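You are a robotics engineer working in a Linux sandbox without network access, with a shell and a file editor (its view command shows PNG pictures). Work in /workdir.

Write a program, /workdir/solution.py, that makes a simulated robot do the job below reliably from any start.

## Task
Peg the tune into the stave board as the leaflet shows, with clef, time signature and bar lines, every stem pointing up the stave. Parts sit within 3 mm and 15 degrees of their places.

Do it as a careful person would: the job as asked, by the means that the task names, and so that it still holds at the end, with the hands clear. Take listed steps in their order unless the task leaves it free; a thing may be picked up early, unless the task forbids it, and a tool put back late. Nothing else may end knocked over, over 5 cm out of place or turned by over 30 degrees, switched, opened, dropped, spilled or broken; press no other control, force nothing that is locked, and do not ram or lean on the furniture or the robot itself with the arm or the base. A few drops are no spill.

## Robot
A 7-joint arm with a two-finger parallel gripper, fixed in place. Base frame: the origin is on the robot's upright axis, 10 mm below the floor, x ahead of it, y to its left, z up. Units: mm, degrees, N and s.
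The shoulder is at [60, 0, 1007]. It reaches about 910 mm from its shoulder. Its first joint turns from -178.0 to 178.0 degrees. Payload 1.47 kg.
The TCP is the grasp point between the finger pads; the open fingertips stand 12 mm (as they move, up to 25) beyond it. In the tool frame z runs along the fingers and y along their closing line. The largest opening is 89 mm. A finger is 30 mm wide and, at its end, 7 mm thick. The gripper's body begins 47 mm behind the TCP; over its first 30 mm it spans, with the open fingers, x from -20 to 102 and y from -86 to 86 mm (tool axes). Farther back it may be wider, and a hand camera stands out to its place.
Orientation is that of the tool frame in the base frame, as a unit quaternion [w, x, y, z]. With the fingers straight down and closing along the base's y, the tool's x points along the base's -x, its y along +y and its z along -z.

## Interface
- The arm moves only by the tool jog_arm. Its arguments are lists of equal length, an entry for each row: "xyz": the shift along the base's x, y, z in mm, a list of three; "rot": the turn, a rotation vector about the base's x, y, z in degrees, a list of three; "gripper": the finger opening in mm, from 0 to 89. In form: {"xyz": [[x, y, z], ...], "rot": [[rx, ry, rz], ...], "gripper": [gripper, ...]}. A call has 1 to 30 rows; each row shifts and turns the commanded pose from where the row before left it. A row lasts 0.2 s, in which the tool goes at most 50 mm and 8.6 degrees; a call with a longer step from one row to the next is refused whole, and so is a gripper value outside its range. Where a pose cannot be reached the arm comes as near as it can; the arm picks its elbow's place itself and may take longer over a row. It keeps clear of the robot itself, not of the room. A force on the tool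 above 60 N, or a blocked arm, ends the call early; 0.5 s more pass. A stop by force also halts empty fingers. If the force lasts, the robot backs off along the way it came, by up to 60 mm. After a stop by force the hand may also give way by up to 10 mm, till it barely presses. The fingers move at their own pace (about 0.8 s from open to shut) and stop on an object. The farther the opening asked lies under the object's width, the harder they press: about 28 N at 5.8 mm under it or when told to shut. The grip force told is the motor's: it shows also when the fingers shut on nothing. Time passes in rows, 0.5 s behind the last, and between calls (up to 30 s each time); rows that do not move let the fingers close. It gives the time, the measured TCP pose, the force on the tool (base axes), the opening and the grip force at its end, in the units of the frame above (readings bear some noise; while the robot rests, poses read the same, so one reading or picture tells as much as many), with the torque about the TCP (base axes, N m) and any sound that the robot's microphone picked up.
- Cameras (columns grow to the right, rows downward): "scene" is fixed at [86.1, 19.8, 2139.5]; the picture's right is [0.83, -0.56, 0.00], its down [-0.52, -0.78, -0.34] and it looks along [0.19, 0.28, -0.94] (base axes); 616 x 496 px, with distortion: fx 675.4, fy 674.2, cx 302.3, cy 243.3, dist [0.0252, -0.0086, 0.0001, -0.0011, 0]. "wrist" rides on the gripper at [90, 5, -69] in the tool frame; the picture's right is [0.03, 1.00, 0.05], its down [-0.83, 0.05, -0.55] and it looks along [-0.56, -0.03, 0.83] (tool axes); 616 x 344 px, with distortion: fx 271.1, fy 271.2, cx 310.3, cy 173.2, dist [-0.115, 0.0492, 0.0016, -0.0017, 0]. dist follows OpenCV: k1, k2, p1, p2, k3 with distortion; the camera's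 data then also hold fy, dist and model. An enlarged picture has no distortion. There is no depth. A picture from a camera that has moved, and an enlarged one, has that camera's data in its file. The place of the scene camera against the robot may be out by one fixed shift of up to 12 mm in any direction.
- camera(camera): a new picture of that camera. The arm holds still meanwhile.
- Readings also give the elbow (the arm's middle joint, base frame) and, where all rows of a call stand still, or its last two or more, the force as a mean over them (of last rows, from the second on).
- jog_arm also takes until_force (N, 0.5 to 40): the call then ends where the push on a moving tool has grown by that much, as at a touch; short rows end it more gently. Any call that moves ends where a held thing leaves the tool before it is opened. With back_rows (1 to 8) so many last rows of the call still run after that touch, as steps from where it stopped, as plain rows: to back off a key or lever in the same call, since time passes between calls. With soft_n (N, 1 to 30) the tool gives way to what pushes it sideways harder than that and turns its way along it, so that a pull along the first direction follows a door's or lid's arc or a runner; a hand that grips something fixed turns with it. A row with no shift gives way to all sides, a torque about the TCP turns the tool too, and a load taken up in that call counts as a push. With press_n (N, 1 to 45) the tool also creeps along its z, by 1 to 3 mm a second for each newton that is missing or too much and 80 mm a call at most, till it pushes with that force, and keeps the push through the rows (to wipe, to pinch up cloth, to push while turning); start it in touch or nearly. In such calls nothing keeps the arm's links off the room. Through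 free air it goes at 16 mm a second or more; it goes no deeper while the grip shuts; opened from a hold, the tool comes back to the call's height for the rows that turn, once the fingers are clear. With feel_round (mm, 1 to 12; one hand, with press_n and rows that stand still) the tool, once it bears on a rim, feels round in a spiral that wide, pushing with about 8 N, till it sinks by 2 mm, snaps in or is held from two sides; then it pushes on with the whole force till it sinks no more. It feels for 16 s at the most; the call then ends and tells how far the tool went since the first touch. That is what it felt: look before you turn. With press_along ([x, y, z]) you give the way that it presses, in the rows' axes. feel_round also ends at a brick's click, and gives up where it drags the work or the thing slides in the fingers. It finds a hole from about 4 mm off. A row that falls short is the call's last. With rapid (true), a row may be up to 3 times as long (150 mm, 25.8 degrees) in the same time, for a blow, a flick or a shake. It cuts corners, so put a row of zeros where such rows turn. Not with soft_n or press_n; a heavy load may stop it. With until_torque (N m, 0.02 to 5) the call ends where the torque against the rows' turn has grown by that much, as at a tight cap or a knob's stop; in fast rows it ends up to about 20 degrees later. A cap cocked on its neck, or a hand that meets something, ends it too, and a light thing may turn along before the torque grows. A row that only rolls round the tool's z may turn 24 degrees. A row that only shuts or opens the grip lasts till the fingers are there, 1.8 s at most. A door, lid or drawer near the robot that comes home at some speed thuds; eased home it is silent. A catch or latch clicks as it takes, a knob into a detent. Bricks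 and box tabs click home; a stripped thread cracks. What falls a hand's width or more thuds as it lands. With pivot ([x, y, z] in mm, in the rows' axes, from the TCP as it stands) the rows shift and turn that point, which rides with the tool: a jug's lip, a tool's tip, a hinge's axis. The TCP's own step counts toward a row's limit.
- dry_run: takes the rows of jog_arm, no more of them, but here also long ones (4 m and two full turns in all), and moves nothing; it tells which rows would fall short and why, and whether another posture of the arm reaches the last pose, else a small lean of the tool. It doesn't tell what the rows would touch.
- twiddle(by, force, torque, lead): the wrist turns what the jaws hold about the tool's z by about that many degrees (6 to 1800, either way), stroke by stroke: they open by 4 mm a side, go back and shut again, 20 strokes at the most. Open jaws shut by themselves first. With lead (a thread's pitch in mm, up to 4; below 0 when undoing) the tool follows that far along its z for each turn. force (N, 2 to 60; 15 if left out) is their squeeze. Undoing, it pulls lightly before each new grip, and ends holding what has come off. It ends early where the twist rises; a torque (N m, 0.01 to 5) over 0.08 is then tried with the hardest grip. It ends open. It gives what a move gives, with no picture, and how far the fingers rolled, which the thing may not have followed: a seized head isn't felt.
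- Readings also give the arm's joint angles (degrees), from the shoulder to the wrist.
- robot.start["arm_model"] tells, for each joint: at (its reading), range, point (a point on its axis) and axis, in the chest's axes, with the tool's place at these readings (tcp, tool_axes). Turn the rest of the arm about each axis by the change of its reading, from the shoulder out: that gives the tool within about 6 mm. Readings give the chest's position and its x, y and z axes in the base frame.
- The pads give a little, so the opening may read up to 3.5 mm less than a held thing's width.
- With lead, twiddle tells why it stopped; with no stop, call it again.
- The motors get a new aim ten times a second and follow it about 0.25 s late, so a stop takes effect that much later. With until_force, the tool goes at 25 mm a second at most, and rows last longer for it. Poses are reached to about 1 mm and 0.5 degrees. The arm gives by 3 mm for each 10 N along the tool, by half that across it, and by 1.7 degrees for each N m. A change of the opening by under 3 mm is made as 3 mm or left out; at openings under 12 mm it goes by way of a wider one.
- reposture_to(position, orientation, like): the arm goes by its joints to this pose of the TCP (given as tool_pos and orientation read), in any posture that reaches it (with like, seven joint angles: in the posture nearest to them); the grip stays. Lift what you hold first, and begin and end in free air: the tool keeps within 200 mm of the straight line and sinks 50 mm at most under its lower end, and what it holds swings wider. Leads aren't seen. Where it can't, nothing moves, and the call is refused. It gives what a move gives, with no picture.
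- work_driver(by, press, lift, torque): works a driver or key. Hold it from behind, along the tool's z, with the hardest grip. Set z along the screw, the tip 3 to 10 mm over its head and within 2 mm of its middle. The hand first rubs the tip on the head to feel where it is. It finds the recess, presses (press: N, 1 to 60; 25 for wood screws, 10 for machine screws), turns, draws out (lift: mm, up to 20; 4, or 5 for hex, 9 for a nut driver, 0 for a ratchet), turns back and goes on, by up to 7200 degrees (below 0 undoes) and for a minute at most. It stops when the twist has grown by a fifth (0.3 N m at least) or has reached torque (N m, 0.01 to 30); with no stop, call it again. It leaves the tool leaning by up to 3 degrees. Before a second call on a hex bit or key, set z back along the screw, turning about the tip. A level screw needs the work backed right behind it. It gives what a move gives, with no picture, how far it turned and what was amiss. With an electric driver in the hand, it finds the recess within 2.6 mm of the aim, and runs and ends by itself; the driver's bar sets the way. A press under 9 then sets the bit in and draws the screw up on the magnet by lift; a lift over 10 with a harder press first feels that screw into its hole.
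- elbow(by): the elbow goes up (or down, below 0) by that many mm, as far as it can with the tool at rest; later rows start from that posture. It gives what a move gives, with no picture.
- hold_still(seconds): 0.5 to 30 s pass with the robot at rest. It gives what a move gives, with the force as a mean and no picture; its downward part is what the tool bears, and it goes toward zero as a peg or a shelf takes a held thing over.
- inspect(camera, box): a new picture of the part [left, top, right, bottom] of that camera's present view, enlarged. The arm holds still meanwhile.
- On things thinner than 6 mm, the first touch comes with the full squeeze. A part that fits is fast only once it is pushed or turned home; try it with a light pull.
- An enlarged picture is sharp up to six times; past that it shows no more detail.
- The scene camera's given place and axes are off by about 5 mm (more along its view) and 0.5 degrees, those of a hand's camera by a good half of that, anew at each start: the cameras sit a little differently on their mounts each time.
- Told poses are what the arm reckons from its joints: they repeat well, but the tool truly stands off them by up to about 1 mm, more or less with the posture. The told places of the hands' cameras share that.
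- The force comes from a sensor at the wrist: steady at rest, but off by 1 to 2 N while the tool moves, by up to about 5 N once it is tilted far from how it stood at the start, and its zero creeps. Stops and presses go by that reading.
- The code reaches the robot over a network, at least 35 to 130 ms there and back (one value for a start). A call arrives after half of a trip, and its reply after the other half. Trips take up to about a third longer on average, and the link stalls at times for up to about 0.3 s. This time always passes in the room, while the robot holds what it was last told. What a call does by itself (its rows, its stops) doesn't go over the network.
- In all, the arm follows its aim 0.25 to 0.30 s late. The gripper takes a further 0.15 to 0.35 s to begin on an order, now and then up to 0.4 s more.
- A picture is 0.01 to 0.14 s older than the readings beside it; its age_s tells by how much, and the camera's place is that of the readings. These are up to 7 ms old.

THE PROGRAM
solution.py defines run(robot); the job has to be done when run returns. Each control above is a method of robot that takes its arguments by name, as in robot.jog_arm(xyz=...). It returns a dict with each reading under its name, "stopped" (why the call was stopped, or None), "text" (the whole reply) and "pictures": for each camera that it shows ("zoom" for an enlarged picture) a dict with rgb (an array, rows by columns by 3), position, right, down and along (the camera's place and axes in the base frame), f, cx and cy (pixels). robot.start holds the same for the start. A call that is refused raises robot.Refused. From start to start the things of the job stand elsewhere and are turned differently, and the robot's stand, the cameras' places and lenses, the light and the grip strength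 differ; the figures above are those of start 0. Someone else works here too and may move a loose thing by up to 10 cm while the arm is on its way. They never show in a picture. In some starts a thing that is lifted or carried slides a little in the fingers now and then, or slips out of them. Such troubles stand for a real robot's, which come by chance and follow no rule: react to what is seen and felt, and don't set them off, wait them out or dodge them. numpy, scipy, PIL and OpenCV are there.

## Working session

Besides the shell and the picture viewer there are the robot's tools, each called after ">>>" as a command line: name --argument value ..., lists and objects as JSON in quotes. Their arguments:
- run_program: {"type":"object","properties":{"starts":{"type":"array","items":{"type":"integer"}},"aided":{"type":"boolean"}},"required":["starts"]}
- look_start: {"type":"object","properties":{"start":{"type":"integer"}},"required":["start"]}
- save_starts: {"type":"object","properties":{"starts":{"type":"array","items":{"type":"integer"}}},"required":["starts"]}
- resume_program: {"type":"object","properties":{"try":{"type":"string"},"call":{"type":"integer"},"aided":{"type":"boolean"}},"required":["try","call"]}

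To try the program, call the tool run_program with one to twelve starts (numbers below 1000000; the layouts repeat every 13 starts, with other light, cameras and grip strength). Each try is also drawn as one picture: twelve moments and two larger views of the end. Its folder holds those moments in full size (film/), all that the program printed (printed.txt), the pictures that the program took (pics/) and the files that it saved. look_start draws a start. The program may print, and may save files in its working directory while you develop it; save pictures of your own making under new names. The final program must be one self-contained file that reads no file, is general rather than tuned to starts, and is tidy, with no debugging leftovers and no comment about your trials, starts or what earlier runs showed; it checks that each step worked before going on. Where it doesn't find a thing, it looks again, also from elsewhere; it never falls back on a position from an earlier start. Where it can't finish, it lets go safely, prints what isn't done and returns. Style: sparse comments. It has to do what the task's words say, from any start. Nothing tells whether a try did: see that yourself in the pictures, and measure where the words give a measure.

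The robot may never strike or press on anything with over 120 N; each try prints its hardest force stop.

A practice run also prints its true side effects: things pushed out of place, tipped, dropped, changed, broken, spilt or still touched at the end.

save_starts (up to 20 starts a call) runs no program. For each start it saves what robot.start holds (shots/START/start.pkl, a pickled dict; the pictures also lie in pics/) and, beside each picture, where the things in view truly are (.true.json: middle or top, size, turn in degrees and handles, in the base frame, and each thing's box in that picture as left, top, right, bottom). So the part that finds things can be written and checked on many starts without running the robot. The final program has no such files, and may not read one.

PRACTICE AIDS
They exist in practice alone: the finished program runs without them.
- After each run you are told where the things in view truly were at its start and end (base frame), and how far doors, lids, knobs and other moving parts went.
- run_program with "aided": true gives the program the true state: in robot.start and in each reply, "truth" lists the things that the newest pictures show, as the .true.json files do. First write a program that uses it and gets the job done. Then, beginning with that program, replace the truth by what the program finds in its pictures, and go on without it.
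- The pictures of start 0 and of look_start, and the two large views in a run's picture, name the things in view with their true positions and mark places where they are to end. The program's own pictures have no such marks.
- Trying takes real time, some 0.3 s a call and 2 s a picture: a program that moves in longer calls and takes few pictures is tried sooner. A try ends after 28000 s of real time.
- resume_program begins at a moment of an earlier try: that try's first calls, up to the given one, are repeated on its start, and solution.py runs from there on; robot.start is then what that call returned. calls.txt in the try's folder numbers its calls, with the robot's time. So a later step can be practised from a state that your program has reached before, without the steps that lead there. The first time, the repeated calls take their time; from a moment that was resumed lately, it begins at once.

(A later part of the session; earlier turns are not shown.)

```bash
cd /workdir && cat src/d_arm.py src/e_bench.py
```

```text
# ---------------------------------------------------------------- the arm

WIDE = 89.
FINGER_HALF = 15.3


def fingertip(opening):
    """How far the fingertips stand beyond the TCP; they swing on 55 mm links."""
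    return np.sqrt(55 ** 2 - (opening / 2 - 9) ** 2) - 30


def hand_boxes(opening, shut=None):
    """Boxes round the hand in the tool frame; the fingers' boxes take in their way from `opening` to `shut`."""
    shut = opening if shut is None else shut
    inner, outer, tip = shut / 2, opening / 2, fingertip(np.clip(18, shut, opening))
    side = [((-FINGER_HALF, inner, tip - 50), (FINGER_HALF, outer + 7, tip)),
            ((-FINGER_HALF, inner, tip - 52), (FINGER_HALF, outer + 13, tip - 17)),
            ((-FINGER_HALF, inner + 2, tip - 64), (FINGER_HALF, outer + 26, tip - 46)),
            ((-20, inner / 2, -90), (20, outer + 42, tip - 58))]
    boxes = [box for low, high in side
             for box in ((low, high), ((low[0], -high[1], low[2]), (high[0], -low[1], high[2])))]
    return np.array(boxes + [((-39, -56, -150), (39, 56, -66)), ((78, -11, -100), (116, 21, -60)),
                             ((39, -4, -150), (108, 14, -88)), ((-48, -62, -205), (48, 62, -150))], float)


def box_corners(boxes):
    return np.array([corner for box in boxes for corner in itertools.product(*zip(*box))])


def tool_turn(yaw, lean):
    """The downward tool with its camera towards `yaw`, then turned by the level rotation vector `lean`."""
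    return rot(lean) @ rot(np.multiply.outer(yaw, Z)) @ DOWN


def yaw_and_lean(turn):
    lean = unit(np.cross(-Z, turn[..., 2])) * angle_between(-Z, turn[..., 2])[..., None]
    return heading((rot(-lean) @ turn)[..., 0]), lean


class Kinematics:
    def __init__(self, start):
        model, chest = start['arm_model'], np.array(start['chest position'])
        self.zero = np.array(model['at'])
        self.points = np.array(model['point']) + chest
        self.axes = unit(np.array(model['axis']))
        self.tool = frame(np.array(model['tool_axes']).T, model['tcp'] + chest)
        self.low, self.high = (np.array(model['range']) + (8, -8)).T
        self.low[[2, 3]], self.high[2] = (-45, 40), 45

    def forward(self, joints):
        chain, points, axes = frame(at=np.zeros((len(joints), 3))), [], []
        for point, axis, angle in zip(self.points, self.axes, (joints - self.zero).T):
            points.append(apply(chain, point[None])[:, 0])
            axes.append(chain[:, :3, :3] @ axis)
            turn = rot(np.outer(angle, axis))
            chain = chain @ frame(turn, point - turn @ point)
        return chain @ self.tool, np.stack(points, 1), np.stack(axes, 1)

    def bearing(self, poses):
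        return heading(poses[..., :3, 3] - 245 * poses[..., :3, 2] - self.points[0])

    def solve(self, poses):
        """Elbow-up joint angles for poses in the base frame, the joints' places, and which poses are reached."""
        joints = np.tile([0., 25, 0, 95, 0, 65, 0], (len(poses), 1))
        joints[:, 0] = self.bearing(poses)
        joints[:, 6] = wrap(joints[:, 0] - yaw_and_lean(poses[:, :3, :3])[0])
        ease = np.array([1, 1, 0.25, 1, 1, 1, 1])
        for _ in range(22):
            tool, points, axes = self.forward(joints)
            error = np.hstack([(poses[:, :3, 3] - tool[:, :3, 3]) / 300,
                               np.radians(rotvec(poses[:, :3, :3] @ tool[:, :3, :3].transpose(0, 2, 1)))])
            effect = np.concatenate([np.cross(axes, tool[:, None, :3, 3] - points) / 300, axes], 2) * ease[:, None]
            step = effect @ np.linalg.solve(effect.transpose(0, 2, 1) @ effect + 0.002 * np.eye(6), error[..., None])
            step = np.degrees(step[..., 0]) * ease
            step *= np.minimum(1, 20 / (np.abs(step).max(1, keepdims=True) + 1e-9))
            joints = np.clip(joints + step, self.low, self.high)
        reached = (norm(error) < 0.004) & (norm((points[:, 5] - points[:, 0])[:, :2]) > 150)
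        return joints, points, reached & (np.abs(joints[:, 4]) < 110)


class Arm:
    """The robot's controls, in the working frame `world`."""

    def __init__(self, robot):
        self.robot, self.state = robot, robot.start
        self.world, self.mount = np.eye(4), np.eye(4)
        self.opening = WIDE
        self.kinematics = Kinematics(robot.start)
        self.lens = View(robot.start['pictures']['wrist'], self.pose)
        self.lag = np.zeros(3)

    @property
    def pose(self):
        w, x, y, z = self.state['orientation']
        return inverse(self.world) @ frame(Rotation.from_quat([x, y, z, w]).as_matrix(), self.state['tool_pos'])

    @property
    def gap(self):
        return self.state['finger_gap']

    @property
    def force(self):
        return np.array(self.state['contact_force']) @ self.world[:3, :3]

    def reach(self, poses):
        """The strain of each pose (infinite where it is out of reach) and the joints' places."""
        joints, points, reached = self.kinematics.solve(self.world @ poses)
        strain = (np.maximum(np.abs(joints[:, 6]) - 115, 0) / 40 + np.maximum(60 - joints[:, 3], 0) / 25
                  + np.maximum(np.abs(joints[:, 4]) - 60, 0) / 40 + np.maximum(25 - joints[:, 5], 0) / 25)
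        return np.where(reached, strain, np.inf), apply(inverse(self.world), points)

    def path(self, start, goal, step=45.):
        """Poses from start to goal, turning the way that keeps the last joint off its stops."""
        ends = self.world @ np.array([start, goal])
        yaws, leans = yaw_and_lean(ends[:, :3, :3])
        bearings = self.kinematics.bearing(ends)
        swing = wrap(yaws[1] - yaws[0])
        if abs(swing) > 5 or abs(bearings[1] - bearings[0]) > 5:
            swing = np.diff(bearings + wrap(yaws - bearings))[0]
        turning = np.hypot(1.1 * swing, 1.1 * norm(leans[1] - leans[0]))
        share = np.linspace(0, 1, int(max(norm(goal[:3, 3] - start[:3, 3]) / step, turning / 8)) + 2)[1:]
        turns = tool_turn(yaws[0] + share * swing, leans[0] + np.outer(share, leans[1] - leans[0]))
        return inverse(self.world) @ frame(turns, ends[0, :3, 3] + np.outer(share, ends[1, :3, 3] - ends[0, :3, 3]))

    def follow(self, poses, rest=0, **options):
        """Runs through the poses; tells whether it got through them without a stop.

        Rows add to the commanded pose, which lies `lag` from the measured one.
        """
        poses = np.concatenate([[shifted(self.world @ self.pose, self.lag)], self.world @ poses])
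        rows = []
        for before, after in zip(poses, poses[1:]):
            shift, turn = after[:3, 3] - before[:3, 3], rotvec(after[:3, :3] @ before[:3, :3].T)
            count = int(max(norm(shift) / 49, norm(turn) / 8.4)) + 1
            rows += [((shift / count).round(4).tolist(), (turn / count).round(4).tolist())] * count
        done = self.jog(rows + [([0, 0, 0], [0, 0, 0])] * rest, **options)
        miss = poses[-1, :3, 3] - self.state['tool_pos']
        self.lag = 0.5 * miss * (done and norm(miss) < 4)
        return done

    def jog(self, rows, **options):
        for first in range(0, len(rows), 30):
            shifts, turns = zip(*rows[first:first + 30])
            self.state = self.robot.jog_arm(xyz=list(shifts), rot=list(turns),
                                            gripper=[float(self.opening)] * len(shifts), **options)
            if self.state['stopped']:
                return False
        return True

    def move(self, goal, step=45., rest=0, **options):
        return self.follow(self.path(self.pose, goal, step), rest, **options)

    def settle(self, goal, tolerance=0.6):
        for _ in range(3):
            if norm(apply(self.pose, 25 * Z) - apply(goal, 25 * Z)) < tolerance:
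                break
            if not self.move(goal, 3, rest=1, until_force=6):
                return False
        return True

    def grip(self, opening):
        self.opening = float(np.clip(opening, 0, WIDE))
        self.jog([([0, 0, 0], [0, 0, 0])] * 3)

    def rest(self, seconds=0.5):
        self.state = self.robot.hold_still(seconds=seconds)

    def mend_posture(self):
        """Brings the elbow back up where it has wandered off to a side."""
        pose = self.world @ self.pose
        joints, _, reached = self.kinematics.solve(pose[None])
        now = np.array(self.state['joint angles'])
        elbows = self.kinematics.forward(np.array([joints[0], now]))[1][:, 3]
        if reached[0] and (norm(elbows[0] - elbows[1]) > 90 or np.abs(now - joints[0]).max() > 70):
            x, y, z, w = Rotation.from_matrix(pose[:3, :3]).as_quat()
            try:
                self.state = self.robot.reposture_to(position=pose[:3, 3].tolist(), orientation=[w, x, y, z],
                                                     like=joints[0].tolist())
                self.lag = np.zeros(3)
            except self.robot.Refused:
                pass

    def picture(self, camera='wrist', around=None):
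        """A picture, enlarged round the given points, with the fingers masked out."""
        if around is None:
            picture = self.robot.camera(camera=camera)['pictures'][camera]
        else:
            pixels = self.lens.project(apply(inverse(self.pose), around))
            size = self.lens.size
            half = size / 2 * np.clip((np.ptp(pixels, axis=0) / size).max(), 1 / 6, 0.95)
            middle = np.clip((pixels.min(0) + pixels.max(0)) / 2, half, size - half)
            box = np.round([*(middle - half), *(middle + half)]).astype(int).tolist()
            picture = self.robot.inspect(camera=camera, box=box)['pictures']['zoom']
        if camera != 'wrist':
            return View(picture, self.world)
        view = View(picture, self.world, self.mount)
        for box in hand_boxes(self.gap)[:8]:
            outline = view.project(apply(self.pose, box_corners([box + [[-0.8], [0.8]]])))
            cv2.fillConvexPoly(view.clear, cv2.convexHull(outline.clip(-2e4, 2e4).astype(np.int32)), 0)
        return view


# ---------------------------------------------------------------- moving and looking

CRUISE = 52.


def patch(centre, radii):
    return centre + np.insert(oval(radii, count=12), 2, 0, 1)


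class Bench:
    """What is known of the table, and moving and looking safely above it."""

    def __init__(self, robot):
        self.arm = Arm(robot)
        self.scale = 1.
        self.cargo = np.zeros((0, 3))

    @property
    def furniture(self):
        return Furniture(self.scale)

    def room(self, poses, joints):
        """How far hand and forearm stay from the leaflet, which leans back behind the tray, and from the table."""
        hand = apply(poses, box_corners(hand_boxes(WIDE)[8:]))
        wrist = np.stack([joints[:, 5], joints[:, 6] - 97 * poses[:, :3, 2], (joints[:, 3] + joints[:, 5]) / 2], 1)

        def from_leaflet(points):
            return (np.array([0, 100 * self.scale, TABLE_TOP]) - points) @ direction(90, 180 - LEAFLET_SLOPE)

        return np.minimum.reduce([from_leaflet(hand).min(1), from_leaflet(wrist).min(1) - 70,
                                  wrist[..., 2].min(1) - 80])

    def strain(self, poses):
        strain, joints = self.arm.reach(poses)
        return np.where(self.room(poses, joints) > 5, strain, np.inf)

    def raised(self, poses, level=CRUISE):
        points = np.concatenate([box_corners(hand_boxes(WIDE, 0)), self.cargo])
        lowest = apply(poses, points)[..., 2].min(-1)
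        return shifted(poses, np.multiply.outer(np.maximum(level - lowest, 0), Z))

    def travel(self, goal, level=CRUISE):
        """Goes up, across and down to a pose."""
        arm = self.arm
        start, end = self.raised(arm.pose, level), self.raised(goal, level)
        across = self.raised(arm.path(start, end), level)
        bow = np.sin(np.linspace(0, np.pi, len(across) + 1)[1:]) ** 2
        for depth in (0, 60, 120, 180):
            route = shifted(across, np.outer(np.sqrt(bow), -depth * Y))
            if self.room(route, arm.reach(route)[1]).min() > 0:
                break
        arm.follow(np.concatenate([arm.path(arm.pose, start, 25), route, arm.path(end, goal, 25)]), rest=1)
        if norm(arm.pose[:3, 3] - goal[:3, 3]) > 5:
            raise Trouble('the arm did not get to its goal')

    def look(self, points, offset, yaw=None):
        """A picture of the points, from about this offset from their middle or as near to it as the arm gets."""
        arm = self.arm
        target = (points.min(0) + points.max(0)) / 2
        inward = unit((apply(inverse(arm.world), arm.kinematics.points[0]) - target) * (1, 1, 0))
        detours = np.array([0 * Z, 40 * Z, 60 * inward, 70 * Z - 60 * inward, 130 * inward + 30 * Z,
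                            220 * inward + 40 * Z, 330 * inward + 40 * Z])
        yaws = yaw_and_lean(arm.pose[:3, :3])[0] + np.arange(0, 360, 30) if yaw is None else yaw + np.arange(-30, 31, 15)
        detours, yaws = np.repeat(detours, len(yaws), 0), np.tile(yaws, len(detours))
        sight = unit(arm.lens.rays(arm.lens.size * (0.5, 0.31)))
        upright = rot(unit(np.cross(sight, Z)) * angle_between(sight, Z))
        offsets = offset + detours
        turns = tool_turn(yaws, unit(np.cross(Z, offsets)) * angle_between(Z, offsets)[:, None]) @ upright
        poses = self.raised(frame(turns, target + offsets - turns @ arm.lens.eye))
        costs = self.strain(poses) + norm(detours) / 35
        if yaw is None:
            costs += norm(rotvec(turns @ arm.pose[:3, :3].T)) / 120 + angle_between(turns[:, :, 2], -Z) / 150
        else:
            costs += np.abs(yaws - yaw) / 10
        if not np.isfinite(costs.min()):
            raise Trouble('there is no viewpoint within reach')
        arm.opening = WIDE
        self.travel(poses[costs.argmin()])
        arm.mend_posture()
        return arm.picture(around=points)

    def find_tray(self):
        """Places the working frame roughly, from a picture of each camera."""
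        arm = self.arm
        arm.world = np.eye(4)
        scene = arm.picture('scene')
        heights = np.arange(580, 830, 60.)
        rough, quality = match_tray(scene, scene.eye[2] - heights)
        if quality < 0.35:
            raise Trouble('the tray is not in the picture')
        arm.world = rough
        above = frame(tool_turn(90, 30 * X), (0, -110, 350))
        arm.follow(np.concatenate([arm.path(arm.pose, self.raised(arm.pose, 300)),
                                   arm.path(self.raised(arm.pose, 300), above)]), rest=1)
        arm.world = np.eye(4)
        wrist = arm.picture()
        near, quality = match_tray(wrist, (wrist.eye[2] - rough[2, 3]) * np.array([0.8, 0.87, 0.94, 1.02, 1.1]))
        if quality < 0.5:
            raise Trouble('the hand camera does not see the tray')
        # A tray of nominal size seems as far from each camera as the true one, divided by the kit's scale.
        self.scale = (scene.eye[2] - wrist.eye[2]) / (scene.eye[2] - rough[2, 3] - wrist.eye[2] + near[2, 3])
        arm.world = frame(near[:3, :3], wrist.eye + self.scale * (near[:3, 3] - wrist.eye))

    def calibrate(self):
        """Measures the board and the hand camera's mounting from the board's holes, seen with many hand turns."""
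        arm = self.arm
        views, sightings, error = [], [], np.inf
        for x, yaw, side, zenith, distance in ((0, 90, 180, 8, 400), (-150, 90, 0, 35, 240), (-150, 20, 180, 28, 230),
                                               (-20, -10, 0, 33, 210), (0, 50, 90, 28, 220), (150, 10, 180, 24, 230),
                                               (150, 90, 0, 22, 200), (150, 160, 180, 28, 230), (20, 190, 0, 33, 210),
                                               (-150, 170, 180, 24, 230), (0, 130, -90, 28, 220), (0, 90, 180, 34, 250)):
            view = self.look(patch((x, -20, 0), distance * (0.27 if views else 0.35)),
                             distance * direction(yaw + side, zenith), yaw)
            dots, pixels = find_dots(view, self.scale, 25 if len(views) < 2 else 12)
            if len(dots) < 14:
                continue
            views.append(view)
            sightings.append((dots, pixels))
            if len(views) >= 2:
                arm.world, self.scale, arm.mount, error = adjust_board(views, sightings, arm.world, self.scale,
                                                                       np.eye(4), True)
            else:
                offset = (view.on_level(pixels, 0) - DOTS[dots] * self.scale).mean(0)
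                arm.world = arm.world @ frame(at=offset)
        if len(views) < 7 or error > 0.3:
            raise Trouble("the board's holes were not found")
```

```bash
cd /workdir && cat src/f_plan.py exp/rec.py exp/e4.py exp/e5.py
```

```text
# ---------------------------------------------------------------- choosing grasps

SPARE, NARROW = 7., 13.
BACK = 30.


def slant_cost(tilt):
    return 0.015 * tilt + np.maximum(tilt - 52, 0) ** 2 / 120


class Part:
    def __init__(self, shape, pose):
        self.shape, self.pose = shape, pose
        self.moves = 0

    @property
    def boxes(self):
        return placed(self.pose, self.shape.boxes)

    @property
    def middle(self):
        return apply(self.pose, self.shape.middle)


class Grips:
    """All ways to hold a shape: turns of the tool, each with many places of the TCP and their merits."""

    def __init__(self, shape):
        body = frame(at=shape.middle)
        if shape.kind in NOTES:
            peg, length = shape.limbs[-1], shape.size[2] + shape.peg_length
            axis = frame(rot(90 * Y), (shape.size[2] - length / 2) * Z)
            families = [self.family(body, shape.size, 10, shape.limbs, 0),
                        self.family(frame(at=peg[0]), 2 * peg[1:].sum(0), 30, shape.boxes[:-1], 3),
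                        self.family(axis, np.array([length, 8, 8]), 180, shape.limbs[:-1], 1.5)]
        else:
            families = [self.family(body, shape.size, 90 if shape.size[1] < WIDE - SPARE else 180, shape.limbs, 0)]
        if shape.kind in STEMMED:
            stem = shape.limbs[0]
            families += [self.family(frame(rot(roll * Y), stem[0] + 5 * Y), 2 * stem[1:].sum(0) - 10 * Y, 180,
                                     shape.body, 2) for roll in (0, 90)]
        self.turns, self.places, self.widths, self.hands, self.merits = map(np.concatenate, zip(*families))

    @staticmethod
    def family(handle, size, step, obstacles, handicap):
        """Grasps that close across a handle's z, every `step` degrees round it; with small steps it is round."""
        rounded = step < 90
        angles = list(itertools.product(range(90, 450, step), range(0, 360, 5)))
        turns = Rotation.from_euler('ZY', angles, degrees=True).as_matrix() @ DOWN
        closing = turns[:, :, 1]
        sideways = np.cross(Z, closing)
        if rounded:
            stretch = rot(HEAD_SLANT * Z) * size / 2
            contact = unit(closing @ stretch) @ stretch.T
            widths, skew = 2 * (contact * closing).sum(1), angle_between(contact, closing)
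            across = np.outer((contact * sideways).sum(1), (-1, 1))
        else:
            widths, skew = np.abs(closing) @ size, np.zeros(len(turns))
            across = np.outer(np.abs(sideways) @ size, np.linspace(-0.48, 0.48, 25))
        lateral, depth, _ = grid(np.arange(-15, 15.1, 1.5), np.arange(-3.75, 8.3, 0.75), 0).reshape(-1, 3).T
        places = (lateral[:, None] * turns[:, None, :, 0]
                  + (depth - fingertip(widths)[:, None])[..., None] * turns[:, None, :, 2])
        heights = np.outer(np.linspace(-0.46, 0.46, 12) * size[2], Z)
        holds = np.zeros(places.shape[:2])
        for index, turn in enumerate(turns):
            spots = (np.outer(across[index], sideways[index])[:, None] + heights) @ turn
            inside = np.minimum(depth - spots[..., 2:], FINGER_HALF - np.abs(spots[..., :1] - lateral))
            covered = np.clip(inside / 1.2, 0, 1)
            holds[index] = (covered.min(0).mean(0) * size[2] if rounded else
                            0.7 * np.sqrt(covered.mean((0, 1)) * np.ptp(across[index]) * size[2]))
        turns, places = handle[:3, :3] @ turns, apply(handle, places)
        hands = spans([hand_boxes(max(width + SPARE, NARROW), width) for width in widths])
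        # The pads may lie along the stem, so the part itself is tested against fingers that stand a little off.
        slack = placed(frame(turns), spans([hand_boxes(max(width + SPARE, NARROW), width + 4) for width in widths]))
        gaps = clearance(slack, places, obstacles, 2)
        merits = (np.minimum(holds, 8.5) + 0.15 * holds - 0.1 * skew[:, None] - 0.04 * np.abs(lateral)
                  - 1.5 * (2 - gaps) - handicap)
        return turns, places, widths, hands, np.where((holds > 3.5) & (gaps > 0.8), merits, -np.inf)


class Transfer:
    """A part's way to a target pose: the tool's pose on the part, and how far above the target it is let go."""

    def __init__(self, merit=-np.inf, grip=None, width=0., target=None, short=0., seated=False):
        self.merit, self.grip, self.width = merit, grip, width
        self.target, self.short, self.seated = target, short, seated


class Planner:
    """Rates the grasps of one part where it lies, and finds the best of them for given targets."""

    def __init__(self, bench, part, grips, others, daring=0.):
        self.bench, self.part, self.grips, self.daring = bench, part, grips, daring
        self.loose = np.concatenate([other.boxes for other in others] + [np.zeros((0, 4, 3))])
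        turns = part.pose[:3, :3] @ grips.turns
        index = np.flatnonzero((angle_between(turns[..., 2], -Z) < 67) & (np.abs(turns[:, 2, 1]) < 0.5))
        merits = grips.merits[index] - self.crowding(part.pose, index, grips.places[index], True)
        keep = np.isfinite(merits.max(1))
        self.index, self.merits = index[keep], merits[keep]
        if keep.any():
            tools = part.pose @ frame(grips.turns[self.index], grips.places[self.index, self.merits.argmax(1)])
            self.merits -= self.effort(tools)[:, None]

    def crowding(self, poses, index, places, picking):
        """The cost of how near the hand comes to the furniture and the other parts."""
        hands = placed(poses @ frame(self.grips.turns[index]), self.grips.hands[index])
        shifts = places @ np.swapaxes(poses[..., :3, :3], -1, -2)
        hard, soft = clearance(hands, shifts, self.bench.furniture.boxes, 2), clearance(hands, shifts, self.loose, 4)
        cost = 1.5 * (2 - hard) + 0.6 * (4 - soft)
        return np.where((hard > 0.8) & (soft > 1 - self.daring * picking), cost, np.inf)

    def effort(self, tools):
        both = np.concatenate([tools, self.bench.raised(tools @ frame(at=-BACK * Z))])
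        return self.bench.strain(both).reshape(2, -1).max(0) + slant_cost(angle_between(tools[:, :3, 2], -Z))

    def best(self, targets, costs, seated):
        """The best transfer to one of these poses, which differ only in place and heading."""
        grips, shape = self.grips, self.part.shape
        if not len(targets) or not len(self.index):
            return Transfer()
        up = targets[0, 2, :3]
        boxes = placed(frame(grips.turns[self.index]), grips.hands[self.index][:, :8]) @ up
        lowest = (boxes[..., 0] - np.abs(boxes[..., 1:]).sum(2)).min(1)[:, None] + grips.places[self.index] @ up
        shorts = np.maximum(1.2 + (0 if seated else (shape.vertices @ up).min()) - lowest, 0)
        merits = self.merits - 0.06 * shorts ** 2 - 0.1 * shorts
        merits[shorts > (shape.peg_length - 2 if seated else 5)] = -np.inf
        tilts = angle_between(grips.turns[self.index, :, 2], -up)
        ranks = np.where(tilts < 67, merits.max(1) - slant_cost(tilts), -np.inf)
        rows = np.argsort(-ranks)[:min(np.isfinite(ranks).sum(), 6000 // len(targets), 400)]
        if not len(rows):
            return Transfer()
        columns = np.argsort(-merits[rows], 1)[:, :max(200 // len(targets), 3)]
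        which = np.repeat(np.arange(len(targets)), len(rows))
        rows, columns = np.tile(rows, len(targets))[:, None], np.tile(columns, (len(targets), 1))
        index, shorts = self.index[rows[:, 0]], shorts[rows, columns]
        places = grips.places[index[:, None], columns]
        merits = merits[rows, columns] - np.reshape(costs, (-1, 1))[which]
        merits -= self.crowding(targets[which], index, places + shorts[..., None] * up, False)
        each, column = np.arange(len(merits)), merits.argmax(1)
        merits, shorts, holds = merits[each, column], shorts[each, column], frame(grips.turns[index],
                                                                                  places[each, column])
        hopes = merits - slant_cost(tilts[rows[:, 0]])
        result = Transfer()
        for batch in np.array_split(np.argsort(-hopes), len(hopes) // 200 + 1):
            if not hopes[batch[0]] > result.merit + 0.2:
                break
            tools = shifted(targets[which[batch]] @ holds[batch], np.outer(shorts[batch], Z))
            totals = merits[batch] - self.effort(tools)
            if totals.max() > result.merit:
                k = batch[totals.argmax()]
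                result = Transfer(totals.max(), holds[k], grips.widths[index[k]], targets[which[k]], shorts[k], seated)
        return result

    def roomy(self, targets, next_turns, opening, count):
        """The targets that leave most room round the part and for the hand that is to take it next, with costs."""
        shape, still = self.part.shape, np.zeros((len(targets), 1, 3))
        middles = apply(targets, shape.middle[None])[:, 0]
        tools = frame(next_turns, middles - fingertip(opening) * next_turns[:, :, 2])
        room = clearance(placed(targets, shape.boxes), still, self.loose, 25)[:, 0]
        reach = clearance(placed(tools, spans(hand_boxes(opening))), still, self.loose, 12)[:, 0]
        costs = (25 - room) / 15 + (12 - reach) / 4 + norm(middles - self.part.middle) / 500
        costs += np.minimum(self.bench.strain(tools), 5)
        order = np.argsort(costs)
        order = order[room[order] > 5][:count]
        return targets[order], costs[order] - costs[order].min(initial=5)

    def to_spare_seat(self):
        """Stands the part up in the rack or in a holder."""
        shape, scale = self.part.shape, self.bench.scale
        if shape.kind in NOTES:
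            seats, yaws = RACK_HOLES, range(0, 360, 20)
        else:
            seats, yaws = HOLDERS, (0, 180)
        targets = np.array([frame(rot(yaw * Z), seat * scale) for seat in seats for yaw in yaws])
        next_turns = np.tile(tool_turn(90, 10 * X), (len(targets), 1, 1))
        return self.best(*self.roomy(targets, next_turns, shape.size[0] + 12, 108), True)

    def lying(self, ups, spots):
        """The best way to lay the part down with one of these sides up and its top face at one of these spots."""
        shape, results = self.part.shape, []
        for up in ups:
            side = unit(np.cross(up, Z))
            turn = np.array([np.cross(side, up), side, up])
            vertices = shape.vertices @ turn.T
            foot = (vertices[:, 0].max(), (vertices[:, 1].min() + vertices[:, 1].max()) / 2, vertices[:, 2].min())
            places = np.array([frame(rot(yaw * Z), np.array([x, y, RACK_TOP]) * shape.scale) for x, y, yaw in spots])
            facing = places[:, :3, 0]
            next_turns = tool_turn(heading(-facing), 55 * np.cross(Z, facing))
            opening = 34 if shape.kind in NOTES else WIDE
            result = self.best(*self.roomy(places @ frame(turn, -np.array(foot)), next_turns, opening, 20), False)
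            result.merit -= 0.04 * angle_between(up, -X) * (shape.kind in NOTES)
            results.append(result)
        return max(results, key=lambda transfer: transfer.merit)

    def to_rack_top(self):
        """Lays the part on its side on the rack. At the rack's edge a slanting hand can reach well round it."""
        kind = self.part.shape.kind
        inset = -5 if kind in NOTES else -2
        edge = [(x, -205 + inset, -90) for x in range(-295, 296, 59)] + [(inset - 350, -170, 180), (350 - inset, -170, 0)]
        if kind not in NOTES:
            return self.lying([Y, -Y] if kind == 'clef' else [X, -X], edge)
        if self.part.pose[2, 2] > -0.7:
            return self.lying([direction(azimuth) for azimuth in (-17, 110, 145, 180, 290)[:5 if kind == 'whole' else 4]],
                              edge)
        return self.lying([direction(azimuth, zenith) for azimuth in (90, 135, 180) for zenith in (95, 112)],
                          [(x, -165, yaw) for x in range(-279, 280, 62) for yaw in (0, 180)])

import pickle, time, traceback, sys
np.set_printoptions(suppress=True, precision=2, linewidth=200)
PICS=[]; CALLS=[]; LOGF=[]
def log(*a):
    if not LOGF: LOGF.append(open('log.txt','w'))
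    print(*a,file=LOGF[0],flush=True)
class Spy:
    def __init__(s,robot):
        s.r=robot; s.start=robot.start; s.Refused=robot.Refused; s.last=robot.start; s.tag=''; s.bench=None; s.verbose=False; s.n=0; s.truth=None
    def __getattr__(s,name):
        f=getattr(s.r,name)
        def call(**kw):
            s.n+=1
            try: r=f(**kw)
            except s.Refused as e:
                log('   #%d REFUSED'%s.n,name,e); raise
            if name in('camera','inspect'):
                p=dict(next(iter(r['pictures'].values()))); p['png']=cv2.imencode('.png',p.pop('rgb'))[1]
                a=s.bench.arm
                p.update(tag=s.tag,cam=kw['camera'],truth=r.get('truth'),tool=a.world@a.pose,gap=a.gap,world=a.world,mount=a.mount,scale=s.bench.scale,n=s.n,q=s.last['joint angles'])
                PICS.append(p); s.truth=r.get('truth')
            elif name!='dry_run':
                s.last=r; CALLS.append((s.n,name,kw,r['text']))
                extra=[l for l in r['text'].split('\n') if not l.startswith(('time_s','tool_pos','orientation','contact_force','wrist_torque','finger_','joint','elbow','chest','stopped in row','mean force','stops so far'))]
                stop=(r['stopped'] or '').replace("the force on the tool changed by as much as was asked; the commanded pose now lies on the row's line, as far along as the tool got",'touch')
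                if s.verbose or extra or stop or name=='reposture_to':
                    W=s.bench.arm.world
                    log('   #%d'%s.n,name[:4],r['time_s'],{k:(np.round(v,2).tolist()) for k,v in kw.items() if k not in('xyz','rot','gripper','like','orientation','position')} or '',apply(inverse(W),np.array(r['tool_pos'])),'F',(np.array(r['contact_force'])@W[:3,:3]).round(1),'gap',r['finger_gap'],r['finger_force'],np.round(r['joint angles']).astype(int).tolist(),extra or '',stop)
            return r
        return call
def dump(extra=None):
    pickle.dump(PICS,open('pics.pkl','wb')); pickle.dump(CALLS,open('calls.pkl','wb'))
    if extra is not None: pickle.dump(extra,open('extra.pkl','wb'))
KIND={'quarter note':'quarter','half note':'half','whole note':'whole','treble clef':'clef','time signature':'time','bar line':'bar'}
def desc(t,part):
    if t.grip is None: return '--'
    a=part.pose@t.grip; b=t.target@t.grip
    f=lambda T:angle_between(T[:3,2],-Z)*(1 if T[2,0]>=0 else -1)
    return 'm%.1f w%.1f phi%d %d>%d sh%.1f x%d,%d'%(t.merit,t.width,heading(t.grip[:3,1]),f(a),f(b),t.short,*t.target[:2,3])
def run(robot):
    spy=Spy(robot); b=Bench(spy); spy.bench=b; arm=b.arm
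    try:
        spy.tag='tray'; b.find_tray()
        spy.tag='calib'; b.calibrate(); log('fine',arm.world[:3,3],heading(arm.world[:3,0]),b.scale,arm.mount[:3,3],rotvec(arm.mount[:3,:3]),arm.state['time_s'])
        s=b.scale
        shapes={k:Shape(k,s) for k in NOTES+tuple(BLOCKS)}; grips={k:Grips(v) for k,v in shapes.items()}
        screens=[(cuboid(np.array(lo)*s,np.array(hi)*s,n),np.eye(4)) for n,lo,hi in FURNITURE[1:]]
        things=[(KIND[t['name']],apply(inverse(arm.world),np.array(t['centre']))) for t in PICS[0]['truth'] if t['name'] in KIND]
        def locate(shape,c,spread):
            spy.tag='locate'
            pics=[Edges(b.look(c,55 if shape.kind in NOTES else 70,c+230*direction(az,27))) for az in (90,210,330)]
            ev,sh,pose=fit_part(shape,pics,c,spread,screens); log('found',shape.kind,'%.2f'%sh,pose[:3,3],'tilt %.1f yaw %.1f up %d'%(angle_between(pose[:3,2],Z),heading(pose[:3,0]),heading(pose[2,:3])))
            arm.mend_posture()
            return pose
        def carry(part,t):
            log('transfer',desc(t,part))
            tool=part.pose@t.grip; arm.opening=max(t.width+SPARE,NARROW)
            b.travel(tool@frame(at=-BACK*Z)); spy.verbose=True
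            spy.tag=('pre',part.shape.kind,part.pose); arm.picture(around=apply(part.pose,part.shape.vertices*1.2))
            arm.move(tool@frame(at=-3*Z),5,until_force=4); arm.settle(tool); log('goal',tool[:3,3])
            arm.grip(t.width-6)
            held=inverse(arm.pose)@part.pose; held[1,3]=inverse(t.grip)[1,3]
            spy.tag=('shut',part.shape.kind,arm.pose@held); arm.picture(around=apply(arm.pose@held,part.shape.vertices*1.2))
            arm.move(shifted(arm.pose,20*Z),4)
            b.cargo=apply(held,part.shape.vertices)
            goal=t.target@inverse(held)
            b.travel(shifted(goal,16*Z)); arm.settle(shifted(goal,13*Z))
            spy.tag=('hover',part.shape.kind,arm.pose@held); arm.picture(around=np.concatenate([apply(arm.pose@held,part.shape.vertices*1.2),ball(t.target[:3,3],15)]))
            log('goal',goal[:3,3])
            arm.move(shifted(goal,(t.short-(1.5 if t.seated else 0))*Z),1.5,until_force=4); arm.rest()
            spy.tag=('down',part.shape.kind,arm.pose@held); arm.picture(around=np.concatenate([apply(arm.pose@held,part.shape.vertices*1.2),ball(t.target[:3,3],15)]))
            arm.grip(max(t.width+SPARE,NARROW)); b.cargo=np.zeros((0,3))
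            arm.move(arm.pose@frame(at=-BACK*Z),10); spy.verbose=False
            arm.move(b.raised(arm.pose),25)
            log('target',t.target[:3,3],heading(t.target[:3,0]))
            part.pose=locate(part.shape,apply(t.target,part.shape.middle),8)
        for kind,near,xy in (('clef',(299,-19),(-240.5,5)),('whole',(-308,-247),(219.5,-25)),('bar',(350,-18),(191.5,5)),('quarter',(-187,-101),(163.5,-45)),('quarter',(423,-94),(131.5,-15)),('half',(214,-115),(11.5,-15))):
            c=min((c for k,c in things if k==kind),key=lambda c:norm(c[:2]-near))
            part=Part(shapes[kind],locate(shapes[kind],c,24 if kind in STEMMED else 10))
            for step in range(3):
                pl=Planner(b,part,grips[kind],[])
                t=pl.best(frame(at=np.array([*xy,0])*s)[None],[0],True)
                if t.merit>(1.5 if kind!='half' else 6): carry(part,t); break
                t=pl.to_spare_seat()
                if t.merit<1.5: t=pl.to_rack_top()
                carry(part,t)
    except Exception: traceback.print_exc()
    finally: dump()
def run(robot):
    spy=Spy(robot); b=Bench(spy); spy.bench=b; arm=b.arm
    try:
        spy.tag='tray'; b.find_tray()
        spy.tag='calib'; b.calibrate(); log('fine',arm.world[:3,3],heading(arm.world[:3,0]),b.scale,arm.mount[:3,3],rotvec(arm.mount[:3,:3]),arm.state['time_s'])
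        spy.tag='leaf'
        for off in ((0,-290,340),(90,-300,290),(-90,-260,380)):
            v=b.look(leaflet_points(0,(-290,290),(0,300)).reshape(-1,3),np.array(off),90); t=read_leaflet(v); log(v.eye,t and ' '.join(k[0]+str(r) for k,r in t))
        spy.tag='survey'; views=[]
        for y,xs in ((5,(-450,-290,-100,100,290,450)),(-185,(450,290,100,-100,-290,-450))):
            for x in xs:
                views.append(b.look(patch((x,y,-20),(215,115)),np.array([-.15*x,0,340]),90))
        places,scores=find_blobs(views); log(np.c_[places[:,:2],scores][:40])
        places=np.concatenate([[(x*b.scale,-20*b.scale,-8) for x in HOLDERS],places[:34]]); chosen=[]
        for c in places:
            if all(norm(c-d)>32 for d in chosen): chosen.append(c)
        for i,c in sorted(enumerate(chosen[:24]),key=lambda e:e[1][0]):
            spy.tag=('spot',i,c)
            for az in (90,210,330):
                try: b.look(patch(c,62),230*direction(az,27))
                except Trouble as e: log('trouble',e,c,az)
    except Exception: traceback.print_exc()
    finally: dump()
```

View /workdir/start0/pics/000_scene.png

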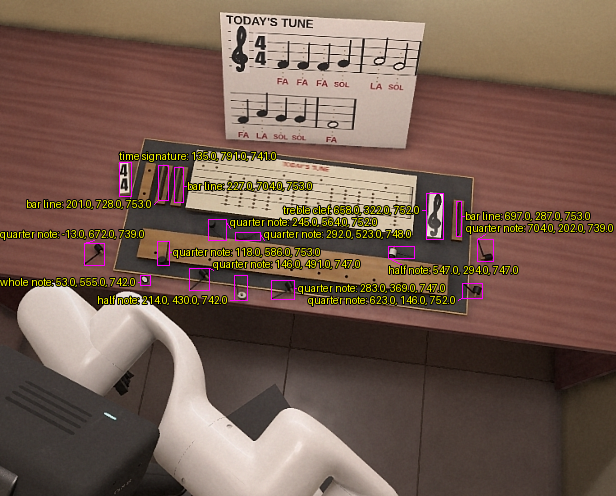

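```bash
cd /workdir && cat src/c_leaflet.py tmp/dev.py tmp/mont.py tmp/t_all3.py tmp/t_plan.py; ls runs; ls runs/008_start0
```

```text
# ---------------------------------------------------------------- reading the leaflet

LEAFLET_FOOT, LEAFLET_SLOPE = (0, 133, TABLE_TOP), 60
BEATS = {'quarter': 1, 'half': 2, 'whole': 4}


def leaflet_points(yaw, xs, ys):
    return apply(frame(rot(yaw * Z) @ rot(LEAFLET_SLOPE * X), LEAFLET_FOOT), grid(xs, ys, 0))


def find_staves(page):
    """How clear the two best staves of a straightened page are, their line spacing and their lowest lines' rows."""
    ridges = np.clip(np.minimum(np.roll(page, 4, 0), np.roll(page, -4, 0)) - page - 0.03, 0, 0.2)
    profile = np.sqrt(ndimage.gaussian_filter1d(ridges.mean(1), 0.8))
    rows, best = np.arange(len(profile)), (-1, 0, [])
    for spacing in np.arange(14, 25, 0.25):
        comb = np.interp(rows + np.arange(9)[:, None] * spacing / 2, rows, profile)
        scores = comb[::2].mean(0) + comb[::2].min(0) - 2 * comb[1::2].mean(0)
        first = scores.argmax()
        second = np.where(np.abs(rows - first) > 5.5 * spacing, scores, -1).argmax()
        best = max(best, (scores[first] + scores[second], spacing, sorted([first, second], reverse=True)))
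    return best


def read_leaflet(view):
    """The tune as (kind, pitch row) for each note, or None unless it fills the board's bars."""
    pages = [blur(sample(view.log[..., 0], view.project(leaflet_points(yaw, np.arange(-330, 330), np.arange(330)))),
                  0.7) for yaw in np.arange(-20, 20.1, 0.5)]
    (_, spacing, staves), page = max(((find_staves(page), page) for page in pages), key=lambda pair: pair[0])
    ink = cv2.morphologyEx(page, cv2.MORPH_BLACKHAT, disc(spacing))
    thick = cv2.morphologyEx(ink, cv2.MORPH_OPEN, disc(2))
    ring = oval(np.array([0.53, 0.37]) * spacing, slant=HEAD_SLANT)
    heads = []
    for number, lowest in enumerate(staves):
        centres = grid(np.arange(page.shape[1]), lowest + (PITCH_ROWS + 35) / 20 * spacing, 0)[..., None, :2]
        rim = np.percentile(sample(cv2.dilate(ink, disc(1)), centres + ring), 15, axis=-1)
        above = grid(np.linspace(-0.5, 0.25, 5), np.linspace(0.8, 2.4, 9), 0)[..., :2].reshape(-1, 2) * spacing
        scores = (rim - np.median(sample(ink, centres + 1.7 * ring), -1)
                  - 3 * sample(thick, centres + above).mean(-1))
        for _ in range(12):
            row, column = np.unravel_index(scores.argmax(), scores.shape)
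            centre, dark = centres[row, column], rim[row, column]
            filled = sample(ink, centre + 0.35 * ring).min() > 0.55 * dark
            beside = grid(np.linspace(0.3, 0.8, 11), np.linspace(0.7, 2.2, 12), 0)[..., :2] * spacing
            stem = np.percentile(sample(ink, centre + beside).max(1), 25) > 0.22 * dark
            heads.append((scores[row, column], number, column, 'quarter' if filled else 'half' if stem else 'whole',
                          int(row)))
            scores[:, max(column - int(1.4 * spacing), 0):column + int(1.4 * spacing)] = -1
    bars = np.cumsum([kind == 'bar' for kind, _ in COLUMNS])[[kind == 'note' for kind, _ in COLUMNS]]
    heads.sort(reverse=True)
    tune = [head[3:] for head in sorted(heads[:len(bars)], key=lambda head: head[1:3])]
    clear = heads[len(bars) - 1][0] > max(1.5 * heads[len(bars)][0], 0.15)
    return tune if clear and (np.bincount(bars, [BEATS[kind] for kind, _ in tune]) == 4).all() else None
import sys,pickle,os,json,time,glob; sys.path.insert(0,'/workdir/tmp')
from mont import mont,load,bgr
exec(''.join(open(f).read() for f in sorted(glob.glob('/workdir/src/*.py'))))
np.set_printoptions(suppress=True, precision=2, linewidth=170)
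def mkview(p,world=None,mount=None):
    world=p['world'] if world is None else world; mount=p['mount'] if mount is None else mount
    if p['cam']!='wrist': return View(p,world)
    view=View(p,world,mount)
    for box in hand_boxes(p['gap'])[:8]:
        outline=view.project(apply(inverse(world)@p['tool'],box_corners([box+[[-0.8],[0.8]]])))
        cv2.fillConvexPoly(view.clear,cv2.convexHull(outline.clip(-2e4,2e4).astype(np.int32)),0)
    return view
def draw(view,items,gamma=.6,crop=None,k=1):
    im=(255*(view.rgb[...,::-1]/255)**gamma).astype(np.uint8).copy()
    im[cv2.morphologyEx(view.clear,cv2.MORPH_GRADIENT,np.ones((2,2),np.uint8))>0]=(255,100,0)
    im=cv2.resize(im,None,fx=k,fy=k,interpolation=cv2.INTER_CUBIC)
    for (shape,pose),col in zip(items,[(0,255,0),(0,0,255),(255,0,255)]*9):
        i,w=visible_edges(shape,pose,view,Furniture(shape.scale))
        for u in view.project(apply(pose,shape.points[i])): cv2.circle(im,tuple(np.round(((u+.5)*k-.5)*16).astype(int)),12,col,-1,cv2.LINE_AA,4)
    if crop:
        shape,pose=items[0]; u=view.project(apply(pose,shape.vertices))*k; c=(u.min(0)+u.max(0))/2
        im=cv2.getRectSubPix(im,(crop,crop),tuple(map(float,c)))
    return im
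KIND={'quarter note':'quarter','half note':'half','whole note':'whole','treble clef':'clef','time signature':'time','bar line':'bar'}
def recal(ps):
    c=[p for p in ps if p['tag'] in('calib',) or p['tag'][0]=='part']; w,s,m=ps[-1]['world'],ps[-1]['scale'],ps[-1]['mount']
    vs=[mkview(p,w,m) for p in c]; sg=[find_dots(v,s,6) for v in vs]
    k=[i for i in range(len(vs)) if len(sg[i][0])>12]
    return adjust_board([vs[i] for i in k],[sg[i] for i in k],w,s,np.eye(4),True)
def compare(shape,pose,world,t):
    P=world@pose; c=apply(P,(shape.vertices.min(0)+shape.vertices.max(0))/2)
    return c-t['centre'],angle_between(P[:3,2],Z)-t['tilt'],wrap(heading(P[:3,0])-t['yaw'],360 if shape.kind in('quarter','half') else 180)
import cv2,numpy as np,sys,glob,os
def mont(files,out,cols=4,crop=None,scale=1.0,gamma=1.0):
    ims=[]
    for f in files:
        i=cv2.imread(f) if isinstance(f,str) else f
        if crop: i=i[crop[1]:crop[3],crop[0]:crop[2]]
        if gamma!=1: i=(255*(i/255.)**gamma).astype(np.uint8)
        if scale!=1: i=cv2.resize(i,None,fx=scale,fy=scale,interpolation=cv2.INTER_AREA if scale<1 else cv2.INTER_CUBIC)
        i=i.copy()
        if isinstance(f,str): cv2.putText(i,os.path.basename(f)[:-4],(3,14),0,.45,(0,255,255),1)
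        ims.append(i)
    h=max(i.shape[0] for i in ims);w=max(i.shape[1] for i in ims)
    rows=(len(ims)+cols-1)//cols
    M=np.zeros((rows*h,cols*w,3),np.uint8)
    for k,i in enumerate(ims): M[k//cols*h:k//cols*h+i.shape[0],k%cols*w:k%cols*w+i.shape[1]]=i
    cv2.imwrite(out,M)
import pickle
def load(f):
    ps=pickle.load(open(f,'rb'))
    for p in ps: p['rgb']=cv2.imdecode(p['png'],1)
    return ps
def bgr(p): return np.ascontiguousarray(p['rgb'][:,:,::-1])
exec(open('/workdir/tmp/dev.py').read())
R=[r for f in sorted(glob.glob('tmp/all_*.pkl')) for r in pickle.load(open(f,'rb'))]; D={}; ims=[]
for a in sys.argv[1:]:
    st,i,k=a.split('/'); r=[r for r in R if r['st']==st and r['i']==int(i) and r['kind'][0]==k][0]
    if st not in D: D[st]=load(f'runs/009_start{st}/pics.pkl')
    print(a,r['c'],apply(r['pose'],7*Z),r['pose'][2,:3])
    for p in [p for p in D[st] if p['tag'][0]=='spot' and p['tag'][1]==int(i)]: ims.append(draw(mkview(p),[(Shape(r['kind'],r['s']),r['pose'])],crop=260,k=1.6))
mont(ims,'tmp/m1.png',6)
exec(open('/workdir/tmp/dev.py').read())
fits=pickle.load(open('tmp/fits.pkl','rb'))
class Fake:
    def __init__(s,st): s.start=pickle.load(open(f'shots/{st}/start.pkl','rb'))
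def desc(t,part):
    if t.grip is None: return '--'
    a=part.pose@t.grip; b=t.target@t.grip
    f=lambda T:angle_between(T[:3,2],-Z)*(1 if T[2,0]>=0 else -1)
    return 'm%.1f w%d phi%d %d>%d sh%.1f x%d,%d'%(t.merit,t.width,heading(t.grip[:3,1]),f(a),f(b),t.short,*t.target[:2,3])
for run in sorted({f[0] for f in fits}):
    fs=[f for f in fits if f[0]==run]; b=Bench(Fake(run.split('start')[1])); b.arm.world,b.scale=fs[0][4],fs[0][5]
    shapes={k:Shape(k,b.scale) for k in NOTES+tuple(BLOCKS)}; t0=time.time(); grips={k:Grips(s) for k,s in shapes.items()}; print(run,'grips',time.time()-t0)
    parts=[Part(shapes[f[2]],f[3]) for f in fs]
    for p in parts:
        t0=time.time(); q=Part(p.shape,p.pose); out=[]
        for step in range(4):
            pl=Planner(b,q,grips[p.shape.kind],[o for o in parts if o is not p])
            x={'clef':-240.5,'time':-208.5,'bar':39.5}.get(p.shape.kind,-108.5)
            g=pl.best(frame(at=np.array([x,-25 if p.shape.kind in NOTES else 5,0])*b.scale)[None],[0],True)
            if g.merit>3: out.append('G '+desc(g,q)); break
            r=pl.to_spare_seat()
            if r.merit>3: out.append('R '+desc(r,q)); q.pose=r.target; continue
            s=pl.to_rack_top(); out.append('(%.1f %.1f) S '%(g.merit,r.merit)+desc(s,q))
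            if s.grip is None: break
            q.pose=s.target
        if len(out)>1 or g.merit<7: print(p.shape.kind[:2],p.middle.round().astype(int)[:2],'tilt %d up %d face %d'%(angle_between(p.pose[:3,2],Z),heading(p.pose[2,:3]),heading(p.pose[:3,2])),' | '.join(out).replace('(-inf -inf) ',''),'%.1f'%(time.time()-t0))
002_start1
003_start0
005_start0
006_start0
006_start20
006_start3
007_start0
007_start20
007_start3
008_start0
009_start1
009_start10
009_start12
009_start17
009_start2
009_start6
009_start7
009_start8
009_start9
calls.pkl
calls.txt
film
film.png
log.txt
pics
pics.pkl
printed.txt
solution.py
```

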